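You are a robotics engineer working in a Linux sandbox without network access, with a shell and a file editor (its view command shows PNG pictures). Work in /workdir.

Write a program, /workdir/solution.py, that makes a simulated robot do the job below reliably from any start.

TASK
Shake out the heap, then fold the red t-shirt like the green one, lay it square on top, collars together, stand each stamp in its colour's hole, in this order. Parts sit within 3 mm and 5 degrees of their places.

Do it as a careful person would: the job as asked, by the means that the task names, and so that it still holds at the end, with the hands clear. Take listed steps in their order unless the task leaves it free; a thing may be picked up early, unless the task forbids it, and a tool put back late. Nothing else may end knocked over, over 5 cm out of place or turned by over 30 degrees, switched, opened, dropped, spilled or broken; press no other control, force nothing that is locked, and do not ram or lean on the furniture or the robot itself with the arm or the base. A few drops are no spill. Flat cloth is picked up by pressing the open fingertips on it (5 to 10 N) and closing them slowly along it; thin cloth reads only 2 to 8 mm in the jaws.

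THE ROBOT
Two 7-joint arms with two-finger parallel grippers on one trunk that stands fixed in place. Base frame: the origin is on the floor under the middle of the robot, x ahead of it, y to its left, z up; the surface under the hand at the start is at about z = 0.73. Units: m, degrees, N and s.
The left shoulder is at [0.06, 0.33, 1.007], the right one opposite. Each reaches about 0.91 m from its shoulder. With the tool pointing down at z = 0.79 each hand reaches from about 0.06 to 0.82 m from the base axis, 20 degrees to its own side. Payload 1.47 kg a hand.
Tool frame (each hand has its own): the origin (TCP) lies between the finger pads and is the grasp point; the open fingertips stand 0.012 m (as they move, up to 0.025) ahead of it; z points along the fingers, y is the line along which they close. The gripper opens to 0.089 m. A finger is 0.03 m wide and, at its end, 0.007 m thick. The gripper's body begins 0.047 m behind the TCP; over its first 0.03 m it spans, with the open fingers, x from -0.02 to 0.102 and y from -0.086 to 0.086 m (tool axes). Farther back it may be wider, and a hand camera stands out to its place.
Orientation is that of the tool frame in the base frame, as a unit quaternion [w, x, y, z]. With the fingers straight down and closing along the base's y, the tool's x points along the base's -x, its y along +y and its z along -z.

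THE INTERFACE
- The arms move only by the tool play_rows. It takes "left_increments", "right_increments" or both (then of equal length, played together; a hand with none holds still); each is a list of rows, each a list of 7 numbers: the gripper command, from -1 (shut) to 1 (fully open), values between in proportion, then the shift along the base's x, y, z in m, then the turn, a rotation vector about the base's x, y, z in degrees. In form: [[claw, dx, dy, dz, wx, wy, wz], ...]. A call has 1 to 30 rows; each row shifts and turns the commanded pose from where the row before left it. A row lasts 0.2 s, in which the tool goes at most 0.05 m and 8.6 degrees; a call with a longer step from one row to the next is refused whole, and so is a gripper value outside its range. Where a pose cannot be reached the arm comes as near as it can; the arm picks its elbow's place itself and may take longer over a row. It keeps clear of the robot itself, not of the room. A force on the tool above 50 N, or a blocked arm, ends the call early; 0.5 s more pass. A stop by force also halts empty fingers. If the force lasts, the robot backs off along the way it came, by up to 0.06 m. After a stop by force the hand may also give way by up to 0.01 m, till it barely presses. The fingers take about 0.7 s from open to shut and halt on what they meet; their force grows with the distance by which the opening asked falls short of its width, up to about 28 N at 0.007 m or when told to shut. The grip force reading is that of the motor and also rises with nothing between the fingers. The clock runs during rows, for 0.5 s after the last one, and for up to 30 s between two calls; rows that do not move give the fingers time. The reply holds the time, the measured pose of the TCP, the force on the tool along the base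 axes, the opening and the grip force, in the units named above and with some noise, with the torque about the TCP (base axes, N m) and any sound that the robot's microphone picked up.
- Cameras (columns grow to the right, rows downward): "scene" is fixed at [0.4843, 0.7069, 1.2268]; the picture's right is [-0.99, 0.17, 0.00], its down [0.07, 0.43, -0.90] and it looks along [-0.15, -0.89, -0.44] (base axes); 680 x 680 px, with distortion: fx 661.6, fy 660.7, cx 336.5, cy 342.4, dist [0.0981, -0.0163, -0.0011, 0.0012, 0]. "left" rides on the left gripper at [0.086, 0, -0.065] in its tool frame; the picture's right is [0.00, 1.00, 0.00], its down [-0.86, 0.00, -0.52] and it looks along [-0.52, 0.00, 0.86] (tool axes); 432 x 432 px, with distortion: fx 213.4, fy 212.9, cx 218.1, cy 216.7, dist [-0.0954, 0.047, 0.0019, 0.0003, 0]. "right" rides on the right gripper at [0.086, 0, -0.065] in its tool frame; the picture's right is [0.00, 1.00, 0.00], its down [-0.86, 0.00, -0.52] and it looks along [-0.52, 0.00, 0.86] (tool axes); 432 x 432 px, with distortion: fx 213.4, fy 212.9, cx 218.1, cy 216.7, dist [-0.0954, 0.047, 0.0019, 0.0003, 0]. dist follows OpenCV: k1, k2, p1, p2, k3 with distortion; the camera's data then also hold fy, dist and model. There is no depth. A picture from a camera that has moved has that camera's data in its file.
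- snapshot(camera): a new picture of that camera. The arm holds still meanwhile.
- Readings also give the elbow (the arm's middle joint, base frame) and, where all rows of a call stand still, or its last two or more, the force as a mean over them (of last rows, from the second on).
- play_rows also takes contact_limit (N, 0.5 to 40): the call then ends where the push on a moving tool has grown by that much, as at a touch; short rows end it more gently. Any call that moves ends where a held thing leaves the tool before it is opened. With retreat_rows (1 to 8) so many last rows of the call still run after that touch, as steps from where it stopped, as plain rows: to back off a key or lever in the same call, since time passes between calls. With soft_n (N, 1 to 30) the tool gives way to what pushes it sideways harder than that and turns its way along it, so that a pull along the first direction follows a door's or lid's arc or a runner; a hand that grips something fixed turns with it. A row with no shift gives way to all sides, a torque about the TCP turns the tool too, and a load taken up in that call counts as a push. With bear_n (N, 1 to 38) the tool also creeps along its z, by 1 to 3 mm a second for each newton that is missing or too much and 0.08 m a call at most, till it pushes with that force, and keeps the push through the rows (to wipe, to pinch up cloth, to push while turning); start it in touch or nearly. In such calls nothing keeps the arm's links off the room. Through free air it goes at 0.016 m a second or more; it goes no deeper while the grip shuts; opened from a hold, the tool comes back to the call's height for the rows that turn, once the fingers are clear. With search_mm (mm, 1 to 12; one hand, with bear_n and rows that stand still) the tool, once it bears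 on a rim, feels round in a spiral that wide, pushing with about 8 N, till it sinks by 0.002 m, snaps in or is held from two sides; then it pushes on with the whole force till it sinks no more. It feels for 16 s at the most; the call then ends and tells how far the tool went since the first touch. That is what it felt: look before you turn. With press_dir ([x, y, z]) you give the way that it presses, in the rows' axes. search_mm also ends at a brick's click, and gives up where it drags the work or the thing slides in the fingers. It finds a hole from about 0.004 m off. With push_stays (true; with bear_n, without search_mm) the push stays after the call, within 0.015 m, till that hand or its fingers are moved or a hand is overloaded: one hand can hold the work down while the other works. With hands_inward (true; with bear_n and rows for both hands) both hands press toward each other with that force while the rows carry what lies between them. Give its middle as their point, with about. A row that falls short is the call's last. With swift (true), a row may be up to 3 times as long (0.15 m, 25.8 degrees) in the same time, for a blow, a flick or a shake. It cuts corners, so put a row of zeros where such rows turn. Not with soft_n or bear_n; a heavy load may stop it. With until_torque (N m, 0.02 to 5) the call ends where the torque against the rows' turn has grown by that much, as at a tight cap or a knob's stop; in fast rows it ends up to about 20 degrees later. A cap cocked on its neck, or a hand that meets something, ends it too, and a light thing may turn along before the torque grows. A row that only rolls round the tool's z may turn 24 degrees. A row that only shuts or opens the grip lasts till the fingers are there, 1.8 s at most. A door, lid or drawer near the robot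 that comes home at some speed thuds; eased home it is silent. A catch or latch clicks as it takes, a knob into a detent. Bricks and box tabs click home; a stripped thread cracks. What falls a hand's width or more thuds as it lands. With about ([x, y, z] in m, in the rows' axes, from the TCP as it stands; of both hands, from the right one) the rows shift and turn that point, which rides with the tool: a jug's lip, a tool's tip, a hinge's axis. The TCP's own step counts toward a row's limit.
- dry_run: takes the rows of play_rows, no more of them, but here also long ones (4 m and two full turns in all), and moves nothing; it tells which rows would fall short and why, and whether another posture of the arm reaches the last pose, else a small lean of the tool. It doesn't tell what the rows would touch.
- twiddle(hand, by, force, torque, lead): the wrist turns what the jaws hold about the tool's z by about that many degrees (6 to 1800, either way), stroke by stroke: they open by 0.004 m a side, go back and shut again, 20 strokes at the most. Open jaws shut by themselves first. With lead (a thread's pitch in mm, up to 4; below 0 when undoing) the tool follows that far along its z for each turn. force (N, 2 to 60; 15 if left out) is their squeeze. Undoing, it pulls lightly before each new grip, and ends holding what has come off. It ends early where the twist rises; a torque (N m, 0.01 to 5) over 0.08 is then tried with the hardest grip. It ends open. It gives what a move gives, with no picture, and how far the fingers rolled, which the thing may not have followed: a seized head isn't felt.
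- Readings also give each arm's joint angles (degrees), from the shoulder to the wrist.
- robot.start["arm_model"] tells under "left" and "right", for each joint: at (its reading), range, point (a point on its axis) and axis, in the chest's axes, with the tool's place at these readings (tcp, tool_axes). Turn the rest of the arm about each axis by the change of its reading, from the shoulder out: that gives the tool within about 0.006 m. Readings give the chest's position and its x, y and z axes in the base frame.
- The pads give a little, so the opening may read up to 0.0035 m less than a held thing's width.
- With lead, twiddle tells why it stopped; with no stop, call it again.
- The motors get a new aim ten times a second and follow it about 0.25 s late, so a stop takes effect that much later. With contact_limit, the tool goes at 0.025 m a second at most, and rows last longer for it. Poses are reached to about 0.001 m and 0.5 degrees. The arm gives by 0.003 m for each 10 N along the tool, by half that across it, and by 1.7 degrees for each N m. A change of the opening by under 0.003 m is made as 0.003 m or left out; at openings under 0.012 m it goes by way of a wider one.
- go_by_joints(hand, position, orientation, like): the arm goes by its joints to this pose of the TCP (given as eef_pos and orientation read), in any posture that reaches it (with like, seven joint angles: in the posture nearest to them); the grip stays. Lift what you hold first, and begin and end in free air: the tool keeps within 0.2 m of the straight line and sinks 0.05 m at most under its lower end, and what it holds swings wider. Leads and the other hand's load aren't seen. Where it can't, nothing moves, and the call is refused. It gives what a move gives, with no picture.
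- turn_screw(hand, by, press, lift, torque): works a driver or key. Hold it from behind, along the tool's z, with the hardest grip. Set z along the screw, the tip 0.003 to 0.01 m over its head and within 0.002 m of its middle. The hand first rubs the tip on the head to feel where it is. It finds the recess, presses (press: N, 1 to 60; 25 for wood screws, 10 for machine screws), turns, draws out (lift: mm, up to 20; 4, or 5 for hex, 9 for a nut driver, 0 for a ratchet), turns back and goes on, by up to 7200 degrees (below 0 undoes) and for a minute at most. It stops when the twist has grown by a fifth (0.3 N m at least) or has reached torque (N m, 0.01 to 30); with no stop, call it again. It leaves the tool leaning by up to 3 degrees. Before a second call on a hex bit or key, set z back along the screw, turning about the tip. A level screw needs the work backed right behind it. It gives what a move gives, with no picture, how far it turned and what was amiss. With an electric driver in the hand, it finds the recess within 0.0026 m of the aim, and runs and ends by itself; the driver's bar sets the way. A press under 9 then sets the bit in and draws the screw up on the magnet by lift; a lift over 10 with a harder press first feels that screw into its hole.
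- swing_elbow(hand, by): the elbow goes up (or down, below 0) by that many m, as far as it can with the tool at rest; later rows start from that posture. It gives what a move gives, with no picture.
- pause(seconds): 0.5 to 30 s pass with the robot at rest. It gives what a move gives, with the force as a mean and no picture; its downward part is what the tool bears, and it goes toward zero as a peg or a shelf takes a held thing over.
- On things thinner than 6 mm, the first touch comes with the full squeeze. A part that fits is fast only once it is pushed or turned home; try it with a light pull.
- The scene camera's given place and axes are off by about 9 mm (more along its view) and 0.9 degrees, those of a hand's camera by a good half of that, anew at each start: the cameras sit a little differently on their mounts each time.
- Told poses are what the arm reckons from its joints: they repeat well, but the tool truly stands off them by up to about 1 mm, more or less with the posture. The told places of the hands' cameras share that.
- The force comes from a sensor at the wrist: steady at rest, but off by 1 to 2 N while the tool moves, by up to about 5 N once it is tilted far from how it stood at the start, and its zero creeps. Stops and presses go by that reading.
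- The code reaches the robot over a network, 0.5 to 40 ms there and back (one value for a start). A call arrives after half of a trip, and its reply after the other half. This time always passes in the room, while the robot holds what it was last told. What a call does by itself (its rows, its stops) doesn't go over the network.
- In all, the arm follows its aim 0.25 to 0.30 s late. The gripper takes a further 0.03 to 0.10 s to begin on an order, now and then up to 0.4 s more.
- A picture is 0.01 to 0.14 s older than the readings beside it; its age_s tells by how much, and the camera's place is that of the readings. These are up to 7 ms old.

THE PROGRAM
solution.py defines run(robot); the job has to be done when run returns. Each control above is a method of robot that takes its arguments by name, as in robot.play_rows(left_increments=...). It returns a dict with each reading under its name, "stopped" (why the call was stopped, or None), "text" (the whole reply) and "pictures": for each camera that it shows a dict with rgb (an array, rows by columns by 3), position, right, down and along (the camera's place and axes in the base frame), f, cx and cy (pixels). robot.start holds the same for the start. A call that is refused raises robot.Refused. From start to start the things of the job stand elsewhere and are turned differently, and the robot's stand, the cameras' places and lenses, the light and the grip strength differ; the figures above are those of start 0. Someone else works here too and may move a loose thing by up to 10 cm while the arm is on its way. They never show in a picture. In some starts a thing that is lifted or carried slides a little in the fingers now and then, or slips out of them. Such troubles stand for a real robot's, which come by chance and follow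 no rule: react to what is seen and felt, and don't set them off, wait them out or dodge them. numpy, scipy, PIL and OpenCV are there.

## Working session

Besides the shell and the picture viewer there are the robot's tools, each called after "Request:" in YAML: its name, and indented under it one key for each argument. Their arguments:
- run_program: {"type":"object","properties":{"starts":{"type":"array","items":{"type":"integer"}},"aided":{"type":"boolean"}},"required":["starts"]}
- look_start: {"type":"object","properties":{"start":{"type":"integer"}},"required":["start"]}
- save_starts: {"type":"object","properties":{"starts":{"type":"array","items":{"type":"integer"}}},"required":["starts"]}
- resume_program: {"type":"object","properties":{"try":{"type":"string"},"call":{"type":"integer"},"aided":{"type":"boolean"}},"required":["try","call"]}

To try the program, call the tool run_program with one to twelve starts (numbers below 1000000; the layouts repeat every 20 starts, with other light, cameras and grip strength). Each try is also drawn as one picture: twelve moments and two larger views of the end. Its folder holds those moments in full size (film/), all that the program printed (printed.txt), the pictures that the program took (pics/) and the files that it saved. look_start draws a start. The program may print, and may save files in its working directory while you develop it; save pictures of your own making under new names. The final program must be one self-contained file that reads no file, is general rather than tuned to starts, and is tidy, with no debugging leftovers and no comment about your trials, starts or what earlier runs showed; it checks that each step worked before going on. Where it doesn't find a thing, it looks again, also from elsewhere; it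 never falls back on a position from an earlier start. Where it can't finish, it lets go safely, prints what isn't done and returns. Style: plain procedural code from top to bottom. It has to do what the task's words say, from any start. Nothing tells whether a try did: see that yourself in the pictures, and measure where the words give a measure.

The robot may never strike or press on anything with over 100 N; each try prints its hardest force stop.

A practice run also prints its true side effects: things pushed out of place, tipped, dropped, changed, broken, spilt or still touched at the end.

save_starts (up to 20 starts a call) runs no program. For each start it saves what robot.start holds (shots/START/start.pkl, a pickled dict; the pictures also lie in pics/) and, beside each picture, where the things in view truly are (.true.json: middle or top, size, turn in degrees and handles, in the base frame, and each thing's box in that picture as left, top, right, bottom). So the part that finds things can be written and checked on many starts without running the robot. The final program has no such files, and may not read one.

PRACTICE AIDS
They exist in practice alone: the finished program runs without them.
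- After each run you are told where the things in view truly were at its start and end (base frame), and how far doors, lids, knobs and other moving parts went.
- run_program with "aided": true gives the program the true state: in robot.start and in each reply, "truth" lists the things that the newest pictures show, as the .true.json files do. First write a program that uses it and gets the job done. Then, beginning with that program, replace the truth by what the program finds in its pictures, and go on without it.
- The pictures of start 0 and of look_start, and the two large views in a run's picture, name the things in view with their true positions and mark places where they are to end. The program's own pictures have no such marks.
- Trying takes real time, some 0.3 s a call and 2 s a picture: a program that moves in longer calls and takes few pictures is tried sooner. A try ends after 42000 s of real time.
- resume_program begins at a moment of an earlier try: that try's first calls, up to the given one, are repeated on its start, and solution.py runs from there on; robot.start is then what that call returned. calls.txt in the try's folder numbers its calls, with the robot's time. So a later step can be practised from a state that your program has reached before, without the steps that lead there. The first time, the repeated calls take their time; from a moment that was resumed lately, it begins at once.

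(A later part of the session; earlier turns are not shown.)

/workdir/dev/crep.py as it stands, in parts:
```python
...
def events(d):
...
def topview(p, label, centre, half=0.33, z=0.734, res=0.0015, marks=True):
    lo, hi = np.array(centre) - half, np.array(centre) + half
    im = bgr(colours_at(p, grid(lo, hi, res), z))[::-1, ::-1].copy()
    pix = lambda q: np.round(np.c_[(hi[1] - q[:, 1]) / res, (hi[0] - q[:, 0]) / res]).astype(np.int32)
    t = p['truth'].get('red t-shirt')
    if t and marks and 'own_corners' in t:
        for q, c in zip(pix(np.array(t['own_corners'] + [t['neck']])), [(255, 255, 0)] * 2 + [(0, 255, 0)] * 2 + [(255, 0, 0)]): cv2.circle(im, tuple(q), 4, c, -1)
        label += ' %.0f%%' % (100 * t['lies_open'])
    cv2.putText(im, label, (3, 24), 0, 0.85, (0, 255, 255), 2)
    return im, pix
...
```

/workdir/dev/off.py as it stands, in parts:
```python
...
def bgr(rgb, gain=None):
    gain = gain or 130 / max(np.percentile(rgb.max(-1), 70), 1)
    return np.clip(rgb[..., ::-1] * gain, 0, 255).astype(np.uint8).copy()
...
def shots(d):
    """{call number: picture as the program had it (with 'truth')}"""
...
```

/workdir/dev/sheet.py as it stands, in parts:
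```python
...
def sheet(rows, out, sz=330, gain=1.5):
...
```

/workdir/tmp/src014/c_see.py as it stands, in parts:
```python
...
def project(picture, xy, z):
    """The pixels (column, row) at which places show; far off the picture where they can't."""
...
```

View /workdir/tmp/a.png

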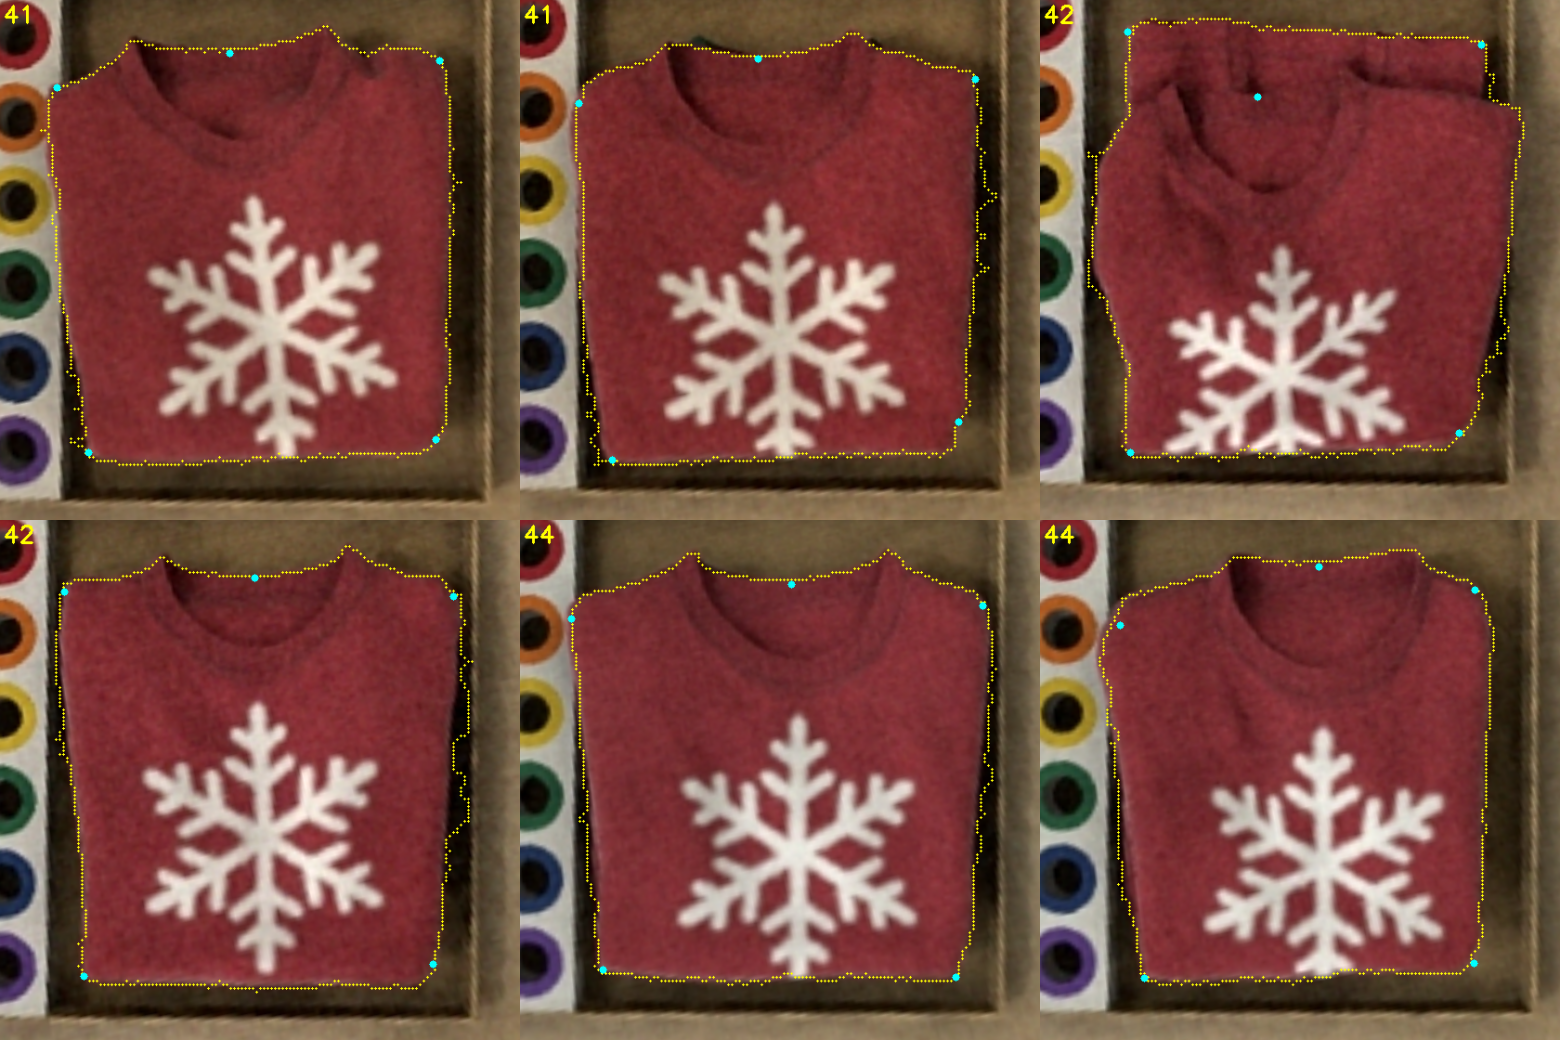

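```bash
cd /workdir; cat tmp/c18.py; cat tmp/c19.py; ls runs/014_start44/film | head -20
```

```text
"""Carry peeks: c18.py RUN size lanes"""
import sys; sys.path.insert(0,'/workdir/dev')
from crep import *
run=sys.argv[1]; size=int(sys.argv[2]); rows=[]
for k in sys.argv[3:]:
    d=f'runs/{run}_start{k}'; S=shots(d); ev=events(d)
    a=[i for i,(n,lab) in enumerate(ev) if lab.startswith('seen green')]
    if not a: continue
    row=[]
    for n,lab in ev[a[0]:]:
        p=S[n]; t=p['truth']
        print(k,n,lab,[t.get(x,{}).get('centre') for x in ('gift tray','folded green t-shirt','red t-shirt')],t.get('gift tray',{}).get('yaw'))
        im=bgr(p['rgb'])
        if p['cam']=='scene': im=im[130:480,150:500].copy()
        cv2.putText(im,f'{k}#{n} {lab}',(3,20),0,0.6,(0,255,255),2); row.append(im)
    rows.append(row[:6])
sheet(rows,'tmp/a.png',size)
"""Pictures of one step: c19.py RUN size marker lanes"""
import sys; sys.path.insert(0,'/workdir/dev')
from crep import *
run=sys.argv[1]; size=int(sys.argv[2]); rows=[]
for k in sys.argv[4:]:
    d=f'runs/{run}_start{k}'; S=shots(d); L=open(d+'/log.txt').read().split('\n')
    a=[i for i,l in enumerate(L) if sys.argv[3] in l]
    if not a: continue
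    ns=[int(re.match(r'#(\d+)',l)[1]) for l in L[a[0]:] if 'SNAP' in l][:5]; row=[]
    for n in ns:
        p=S[n]; im=bgr(p['rgb'])
        if p['cam']=='scene': im=im[280:680,130:530].copy()
        cv2.putText(im,f'{k}#{n} {p["cam"]}',(3,20),0,0.6,(0,255,255),2); row.append(im)
    rows.append(row)
sheet(rows,'tmp/a.png',size)
00_0s.png
01_103s.png
02_167s.png
03_312s.png
04_480s.png
05_589s.png
06_685s.png
07_836s.png
08_907s.png
09_973s.png
10_1064s.png
11_1127s.png
```

```bash
cd /workdir; python3 - <<'E'
import sys; sys.path.insert(0,'/workdir/dev')
from crep import *
rows=[]
for k in (0,7,9,3):
    d=f'runs/013_start{k}'; S=shots(d); ev=events(d)
    a=[i for i,(n,lab) in enumerate(ev) if lab.startswith('seen green')][0]; row=[]
    for n,lab in ev[a+1:]:
        p=S[n]
        if not lab.startswith('peek'): continue
        im=bgr(p['rgb'])
        if p['cam']=='scene':
            c=project(p,np.array(p['truth']['red t-shirt']['centre'][:2]),p['truth']['red t-shirt']['centre'][2]).astype(int); im=im[c[1]-110:c[1]+110,c[0]-110:c[0]+110].copy()
        im=cv2.resize(im,(440,440),interpolation=cv2.INTER_CUBIC)
        cv2.putText(im,f'{k}#{n} {lab}',(3,20),0,0.6,(0,255,255),2); row.append(im)
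        t=p['truth'].get('red t-shirt'); print(k,n,lab,t and (t['own_corners'],t['neck']))
    rows.append(row[:3])
sheet(list(map(list,zip(*rows))),'tmp/a.png',440)
E
```

```text
0 224 peek way scene ([[0.511, -0.212, 0.779], [0.496, -0.3, 0.776], [0.501, -0.357, 0.912], [0.496, -0.215, 0.868]], [0.541, -0.251, 0.792])
0 225 peek way left ([[0.511, -0.211, 0.779], [0.497, -0.299, 0.776], [0.501, -0.357, 0.912], [0.496, -0.215, 0.868]], [0.541, -0.251, 0.792])
0 227 peek held scene ([[0.452, -0.209, 0.764], [0.448, -0.308, 0.767], [0.318, -0.36, 0.76], [0.365, -0.217, 0.763]], [0.455, -0.265, 0.762])
7 213 peek way scene ([[0.511, -0.236, 0.796], [0.501, -0.324, 0.794], [0.504, -0.255, 0.855], [0.521, -0.302, 0.843]], [0.532, -0.242, 0.776])
7 214 peek way left ([[0.51, -0.235, 0.796], [0.501, -0.323, 0.794], [0.505, -0.255, 0.855], [0.521, -0.301, 0.843]], [0.532, -0.241, 0.777])
7 216 peek held scene ([[0.437, -0.238, 0.767], [0.425, -0.334, 0.769], [0.377, -0.258, 0.769], [0.404, -0.303, 0.77]], [0.469, -0.263, 0.756])
9 207 peek way scene ([[0.501, -0.23, 0.78], [0.504, -0.335, 0.787], [0.504, -0.29, 0.81], [0.493, -0.246, 0.848]], [0.52, -0.238, 0.79])
9 208 peek way left ([[0.501, -0.231, 0.78], [0.505, -0.335, 0.787], [0.504, -0.291, 0.809], [0.492, -0.246, 0.848]], [0.52, -0.236, 0.789])
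9 210 peek held scene ([[0.456, -0.221, 0.763], [0.442, -0.358, 0.761], [0.423, -0.288, 0.76], [0.389, -0.245, 0.76]], [0.468, -0.237, 0.758])
3 207 peek way scene ([[0.217, -0.233, 0.98], [0.225, -0.304, 0.988], [0.203, -0.308, 0.864], [0.212, -0.29, 0.888]], [0.225, -0.278, 1.009])
3 208 peek way left ([[0.217, -0.233, 0.98], [0.225, -0.304, 0.988], [0.202, -0.308, 0.864], [0.211, -0.29, 0.888]], [0.225, -0.278, 1.009])
3 210 peek held scene ([[0.449, -0.234, 0.785], [0.462, -0.302, 0.786], [0.337, -0.307, 0.77], [0.363, -0.294, 0.768]], [0.451, -0.278, 0.812])
```

View /workdir/tmp/a.png

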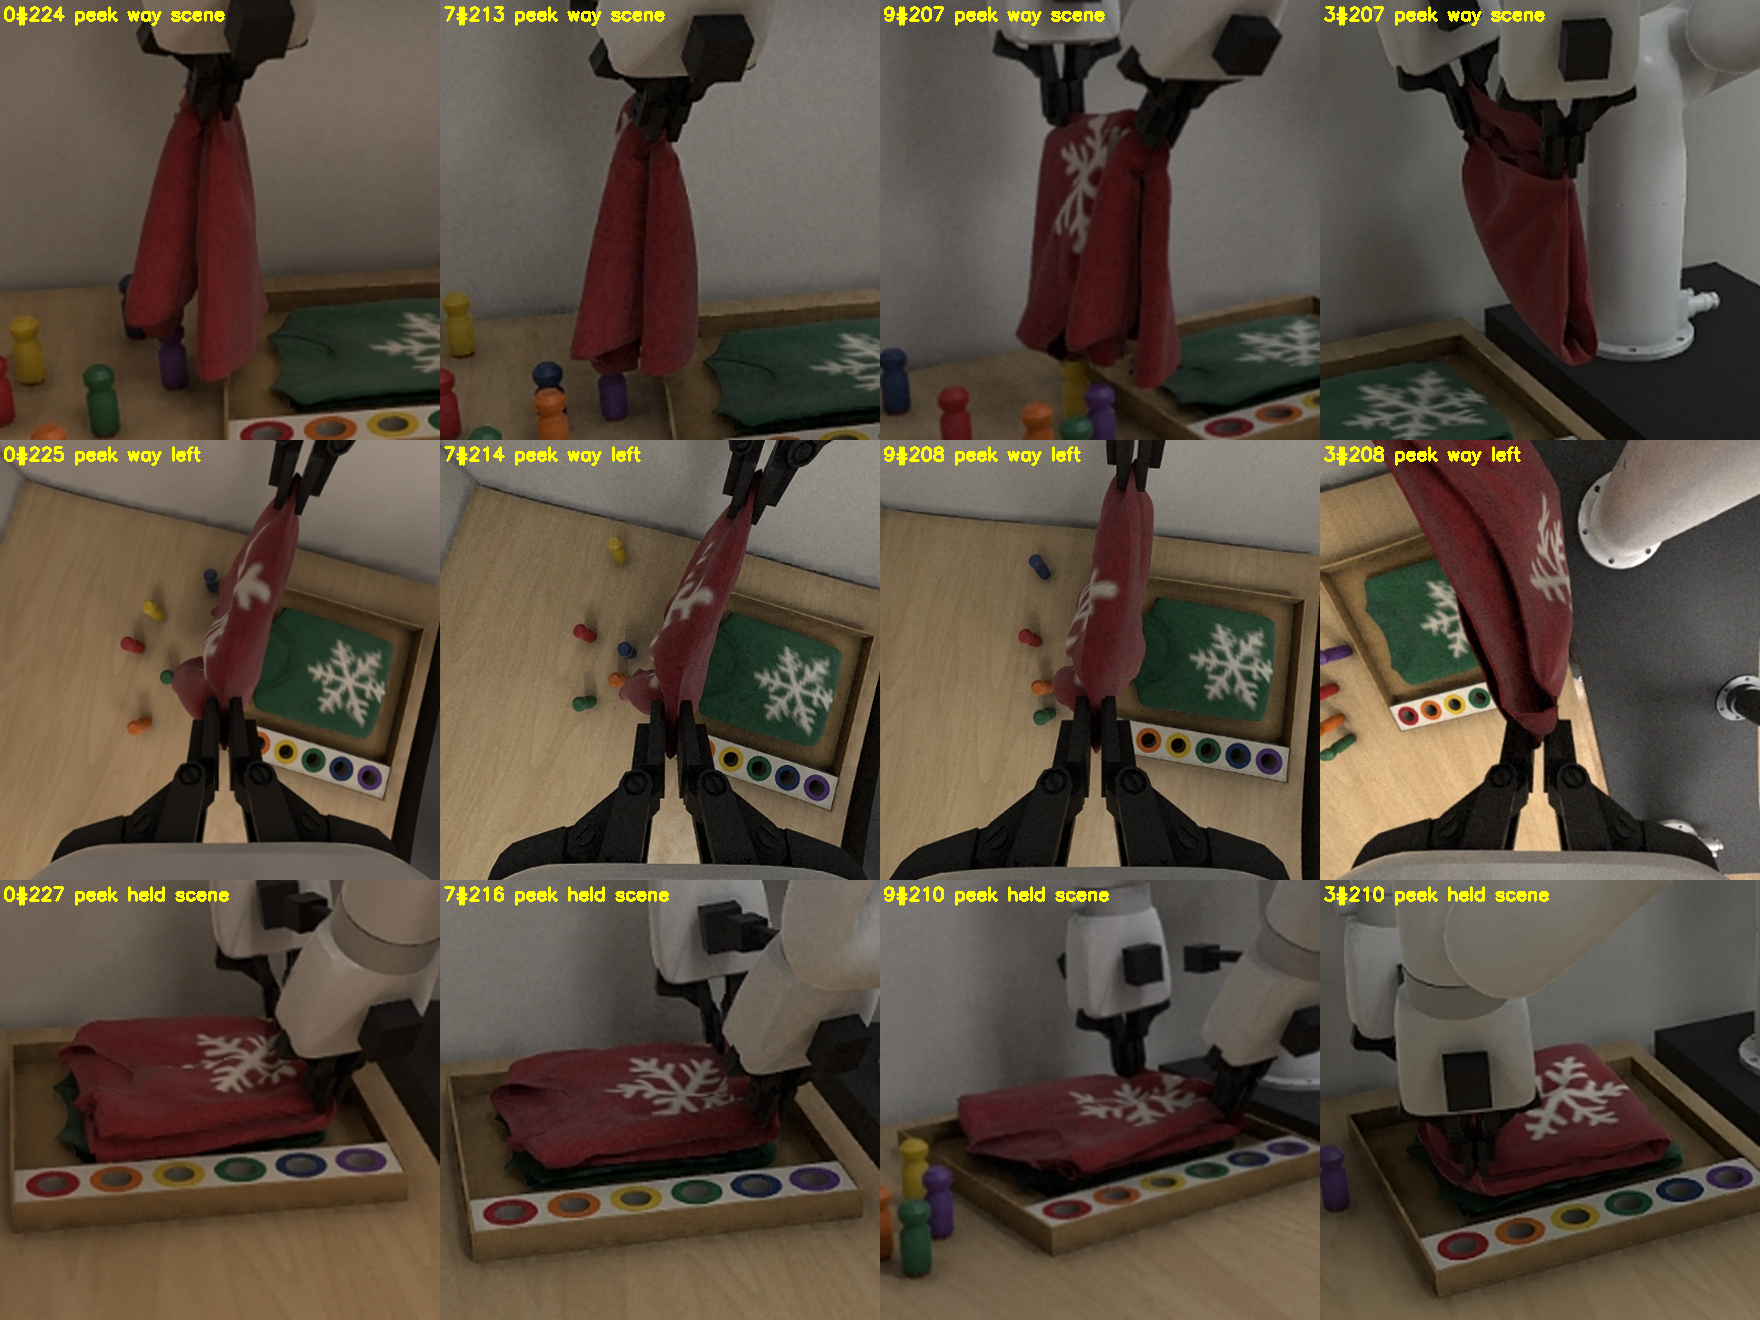

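```bash
cd /workdir; cat tmp/c2.py tmp/c4.py; time python3 tmp/c2.py 014 | tail -3; grep -h 'SHIRT' runs/014_start41/log.txt runs/014_start57/log.txt runs/014_start54/log.txt | cut -c11-170
```

```text
import sys; sys.path.insert(0,'/workdir/dev')
from crep import *
import pickle, os
data=[]
for d in sorted(glob.glob('runs/%s_start*'%sys.argv[1]),key=lambda d:int(d.split('start')[1])):
    if not os.path.exists(d+"/calls.pkl"): continue
    k=int(d.split("start")[1]); S=shots(d); last=None
    for n,lab in events(d):
        if not lab.startswith('seen shirt') or lab.endswith('X'): continue
        p=S[n]; t=p['truth']['red t-shirt']
        sh=garment(p,t['centre'][:2],0.734,'red')
        data.append(dict(k=k,n=n,lab=lab[11:],shirt=sh,t=t,p=p))
pickle.dump(data,open('tmp/states%s.pkl'%sys.argv[1],'wb')); print(len(data))
"""c4.py RUN cond cols size"""
import sys; sys.path.insert(0,'/workdir/dev')
from crep import *
data=pickle.load(open('tmp/states%s.pkl'%sys.argv[1],'rb')); ims=[]; cols=int(sys.argv[3])
for e in data:
    sh=e['shirt']; A=len(sh['cloth'])*CELL**2; lab=e['lab']
    if not eval(sys.argv[2]): continue
    survey(sh); pose=sh['pose']
    im,pix=topview(e['p'],'%d#%d %s'%(e['k'],e['n'],e['lab'][:4]),sh['cloth'].mean(0),0.29,res=0.0012)
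    cv2.polylines(im,[pix(placed(pose,OUTLINE))],True,(200,200,200))
    cv2.putText(im,'m=%.1f s=%.0f,%.0f th=%.0f'%(min(sh['misfit']*1000,99),sh['sleeves'][1]*1000,sh['sleeves'][-1]*1000,pose[2]%360),(3,470),0,0.8,(0,255,255),2); ims.append(im)
print(len(ims))
sheet([ims[i:i+cols] for i in range(0,len(ims),cols)],'tmp/a.png',int(sys.argv[4]))
318
0  area 0.0288 print 0 [  0.1702  -0.0799 403.    ] misfit 1.0 hems [] collar False sleeves 0.1005 0.0824
1 rope area 0.0524 print 27 [  0.3184   0.5261 290.    ] misfit 1.0 hems [] collar False sleeves 0.0292 0.1658
2 rope area 0.0846 print 0 [  0.2749   0.2301 387.    ] misfit 1.0 hems [] collar False sleeves 0.2376 0.2357
3 diagonal area 0.0888 print 114 [  0.7259   0.0378 119.    ] misfit 1.0 hems [] collar True sleeves 0.2341 0.2416
4 shoulders area 0.1378 print 0 [  0.3702   0.2411 -16.0143] misfit 0.012962177 hems [1, -1] collar True sleeves 0.2392 0.2259
5 side area 0.1392 print 0 [   0.5455    0.4305 -108.2199] misfit 0.012115851 hems [1, -1] collar True sleeves 0.2393 0.244
6 side area 0.1398 print 0 [   0.5337    0.4294 -105.7498] misfit 0.011885126 hems [1, -1] collar True sleeves 0.2444 0.2416
7 side area 0.1384 print 0 [   0.5339    0.4343 -106.7642] misfit 0.013533574 hems [1, -1] collar True sleeves 0.2406 0.2412
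8 shoulders area 0.1455 print 1443 [  0.3824   0.2847 -21.824 ] misfit 0.005519686 hems [1, -1] collar True sleeves 0.2412 0.2375
9 side area 0.1386 print 0 [   0.6356    0.3932 -115.6559] misfit 0.0062765167 hems [1, -1] collar True sleeves 0.248 0.1857
0  area 0.0509 print 1558 [  0.4944  -0.2954 186.    ] misfit 1.0 hems [] collar False sleeves 0.1626 0.07
1 tray area 0.032 print 611 [ 0.5236 -0.1787 99.    ] misfit 1.0 hems [] collar False sleeves 0.0461 0.1641
2 rope area 0.061 print 0 [  0.2577   0.5614 324.    ] misfit 1.0 hems [] collar False sleeves 0.2419 0.1468
3 rope area 0.0639 print 1461 [  0.6109   0.4814 215.    ] misfit 1.0 hems [] collar False sleeves 0.1688 0.2416
4 diagonal area 0.1154 print 1366 [  0.3642   0.324  339.    ] misfit 1.0 hems [1, -1] collar False sleeves 0.2435 0.2558
5 hem area 0.1419 print 1454 [  0.3111   0.283  -17.139 ] misfit 0.003029205 hems [1, -1] collar True sleeves 0.2092 0.2087
6 side area 0.1315 print 0 [   0.6423    0.3923 -115.1986] misfit 0.01108141 hems [1, -1] collar True sleeves 0.2458 0.1719
7 side area 0.1343 print 0 [   0.5276    0.4057 -108.8716] misfit 0.017234622 hems [1, -1] collar True sleeves 0.2383 0.2443
8 side area 0.1362 print 0 [   0.5329    0.4292 -107.3461] misfit 0.015240416 hems [1, -1] collar True sleeves 0.2434 0.2421
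9 shoulders area 0.1441 print 1432 [  0.3803   0.2702 -20.0478] misfit 0.006958262 hems [1, -1] collar True sleeves 0.2397 0.2377
10 side area 0.1403 print 0 [   0.6396    0.3892 -116.1639] misfit 0.0052482057 hems [1, -1] collar True sleeves 0.2503 0.1788
0  area 0.0354 print 0 [  0.3539   0.2788 265.    ] misfit 1.0 hems [] collar False sleeves 0.0297 0.1629
1 rope area 0.0662 print 0 [  0.339    0.1261 435.    ] misfit 1.0 hems [] collar False sleeves 0.1653 0.0386
2 rope area 0.0588 print 0 [  0.3184   0.5367 283.    ] misfit 1.0 hems [] collar False sleeves 0.0449 0.1659
3 diagonal area 0.0859 print 249 [  0.8037   0.3312 198.    ] misfit 1.0 hems [] collar False sleeves 0.1642 0.2435
4 corner area 0.106 print 0 [  0.3762   0.2966 332.    ] misfit 1.0 hems [1] collar False sleeves 0.1977 0.1669
5 rope area 0.0572 print 0 [  0.5895   0.5486 259.    ] misfit 1.0 hems [] collar False sleeves 0.1773 0.0135
6 rope area 0.066 print 355 [ 0.3849  0.1586 93.    ] misfit 1.0 hems [] collar False sleeves 0.1626 0.0636
7 diagonal area 0.1052 print 848 [  0.5167   0.0668 420.    ] misfit 1.0 hems [1] collar False sleeves 0.1109 0.241
8 rope area 0.0783 print 1021 [  0.3095   0.1939 393.    ] misfit 1.0 hems [1] collar False sleeves 0.1627 0.2337
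9 rope area 0.0703 print 352 [  0.3537   0.4987 307.    ] misfit 1.0 hems [] collar False sleeves 0.2434 0.1425
10 diagonal area 0.0864 print 74 [  0.8315   0.2816 199.    ] misfit 1.0 hems [] collar True sleeves 0.2437 0.2266
11 shoulders area 0.1448 print 0 [  0.3834   0.281  -21.7027] misfit 0.0056387847 hems [1, -1] collar True sleeves 0.2474 0.2351
12 side area 0.1389 print 0 [   0.5294    0.4206 -105.5691] misfit 0.013926136 hems [1, -1] collar True sleeves 0.2423 0.2438
13 side area 0.1402 print 0 [   0.5369    0.4303 -106.7584] misfit 0.012342319 hems [1, -1] collar True sleeves 0.2446 0.2428
0  area 0.1403 print 0 [   0.5395    0.4318 -108.8984] misfit 0.01137886 hems [1, -1] collar True sleeves 0.2403 0.2441
1 side area 0.1382 print 0 [   0.5338    0.4399 -106.5805] misfit 0.012857332 hems [1, -1] collar True sleeves 0.2396 0.2432
2 side area 0.137 print 0 [   0.5337    0.4425 -106.2332] misfit 0.014207591 hems [1, -1] collar True sleeves 0.2394 0.243
3 side area 0.1371 print 0 [   0.5297    0.4358 -105.4021] misfit 0.013515011 hems [1, -1] collar True sleeves 0.24 0.2428
4 shoulders area 0.143 print 1331 [  0.3842   0.2649 -19.3064] misfit 0.008001834 hems [1, -1] collar True sleeves 0.2436 0.2019
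5 side area 0.1361 print 0 [   0.6251    0.391  -114.4965] misfit 0.0063611125 hems [1, -1] collar True sleeves 0.2324 0.1752
0  area 0.073 print 0 [  0.6972   0.366  246.    ] misfit 1.0 hems [1] collar False sleeves 0.1621 0.0175
1 rope area 0.0773 print 181 [  0.3886   0.5634 270.    ] misfit 1.0 hems [] collar False sleeves 0.0626 0.1634
2 rope area 0.0697 print 0 [  0.5873   0.4795 224.    ] misfit 1.0 hems [] collar False sleeves 0.1644 0.2423
3 diagonal area 0.1021 print 0 [  0.804    0.3307 200.    ] misfit 1.0 hems [] collar True sleeves 0.2409 0.2507
4 shoulders area 0.1427 print 1360 [  0.3776   0.2821 -26.7113] misfit 0.0102630155 hems [1, -1] collar True sleeves 0.215 0.2293
0  area 0.0288 print 0 [  0.2847   0.3035 287.    ] misfit 1.0 hems [] collar False sleeves 0.0121 0.17
1 rope area 0.0606 print 58 [  0.3097   0.5371 281.    ] misfit 1.0 hems [] collar False sleeves 0.0369 0.1776
2 rope area 0.0529 print 0 [  0.3243   0.5662 279.    ] misfit 1.0 hems [] collar False sleeves 0.0524 0.1627
3 diagonal area 0.0977 print 0 [  0.6077   0.4179 270.    ] misfit 1.0 hems [1] collar False sleeves 0.1967 0.1493
4 corner area 0.1263 print 1345 [  0.755    0.1353 163.1656] misfit 0.018410482 hems [1, -1] collar True sleeves 0.2024 0.1959
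5 side area 0.1305 print 0 [  0.5335   0.4662 254.    ] misfit 1.0 hems [1] collar True sleeves 0.2213 0.243
6 side area 0.1388 print 0 [   0.5473    0.4429 -108.7385] misfit 0.01300934 hems [1, -1] collar True sleeves 0.2332 0.2526
7 side area 0.136 print 0 [   0.5385    0.4332 -109.5256] misfit 0.015485996 hems [1, -1] collar True sleeves 0.2249 0.2505
8 shoulders area 0.1463 print 1431 [  0.395    0.2922 -23.4431] misfit 0.0041268603 hems [1, -1] collar True sleeves 0.2443 0.2171
9 side area 0.1333 print 0 [   0.642     0.3921 -114.97  ] misfit 0.010125498 hems [1, -1] collar True sleeves 0.2419 0.1802
0  area 0.0498 print 1685 [  0.4863  -0.2987 185.    ] misfit 1.0 hems [] collar False sleeves 0.164 0.0646
1 tray area 0.0277 print 442 [  0.5478   0.2342 257.    ] misfit 1.0 hems [] collar False sleeves 0.1618 0.0009
2 rope area 0.0684 print 3 [  0.4447   0.2164 108.    ] misfit 1.0 hems [] collar False sleeves 0.163 0.0946
3 rope area 0.062 print 0 [ 0.5124  0.1302 91.    ] misfit 1.0 hems [] collar False sleeves 0.0205 0.1616
4 diagonal area 0.1251 print 697 [  0.3599   0.3342 339.    ] misfit 1.0 hems [1, -1] collar False sleeves 0.2524 0.2433
5 hem area 0.1396 print 1424 [  0.3047   0.2764 -19.9012] misfit 0.0033653986 hems [1, -1] collar True sleeves 0.1909 0.2143
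6 side area 0.1335 print 0 [   0.6395    0.3959 -112.0331] misfit 0.009944945 hems [1, -1] collar True sleeves 0.2514 0.1574
7 side area 0.1362 print 0 [   0.5465    0.4257 -110.9542] misfit 0.016806904 hems [1, -1] collar True sleeves 0.2442 0.2379
8 side area 0.1383 print 0 [   0.5308    0.4274 -106.6578] misfit 0.012506351 hems [1, -1] collar True sleeves 0.243 0.2388
9 shoulders area 0.1298 print 1226 [  0.387    0.2697 339.    ] misfit 1.0 hems [1, -1] collar False sleeves 0.2349 0.239
10 hem area 0.138 print 1460 [  0.3236   0.3192 -22.5022] misfit 0.0056839515 hems [1, -1] collar True sleeves 0.2022 0.2007
11 side area 0.1341 print 0 [   0.6265    0.3881 -111.8789] misfit 0.008657862 hems [1, -1] collar True sleeves 0.2427 0.1685
real	0m35.761s
user	0m33.423s
sys	0m2.452s
```

```bash
cd /workdir; python3 tmp/c4.py 014 "lab.startswith('side') and e['k'] in (41,42,54,57)" 7 280
```

```text
29
```

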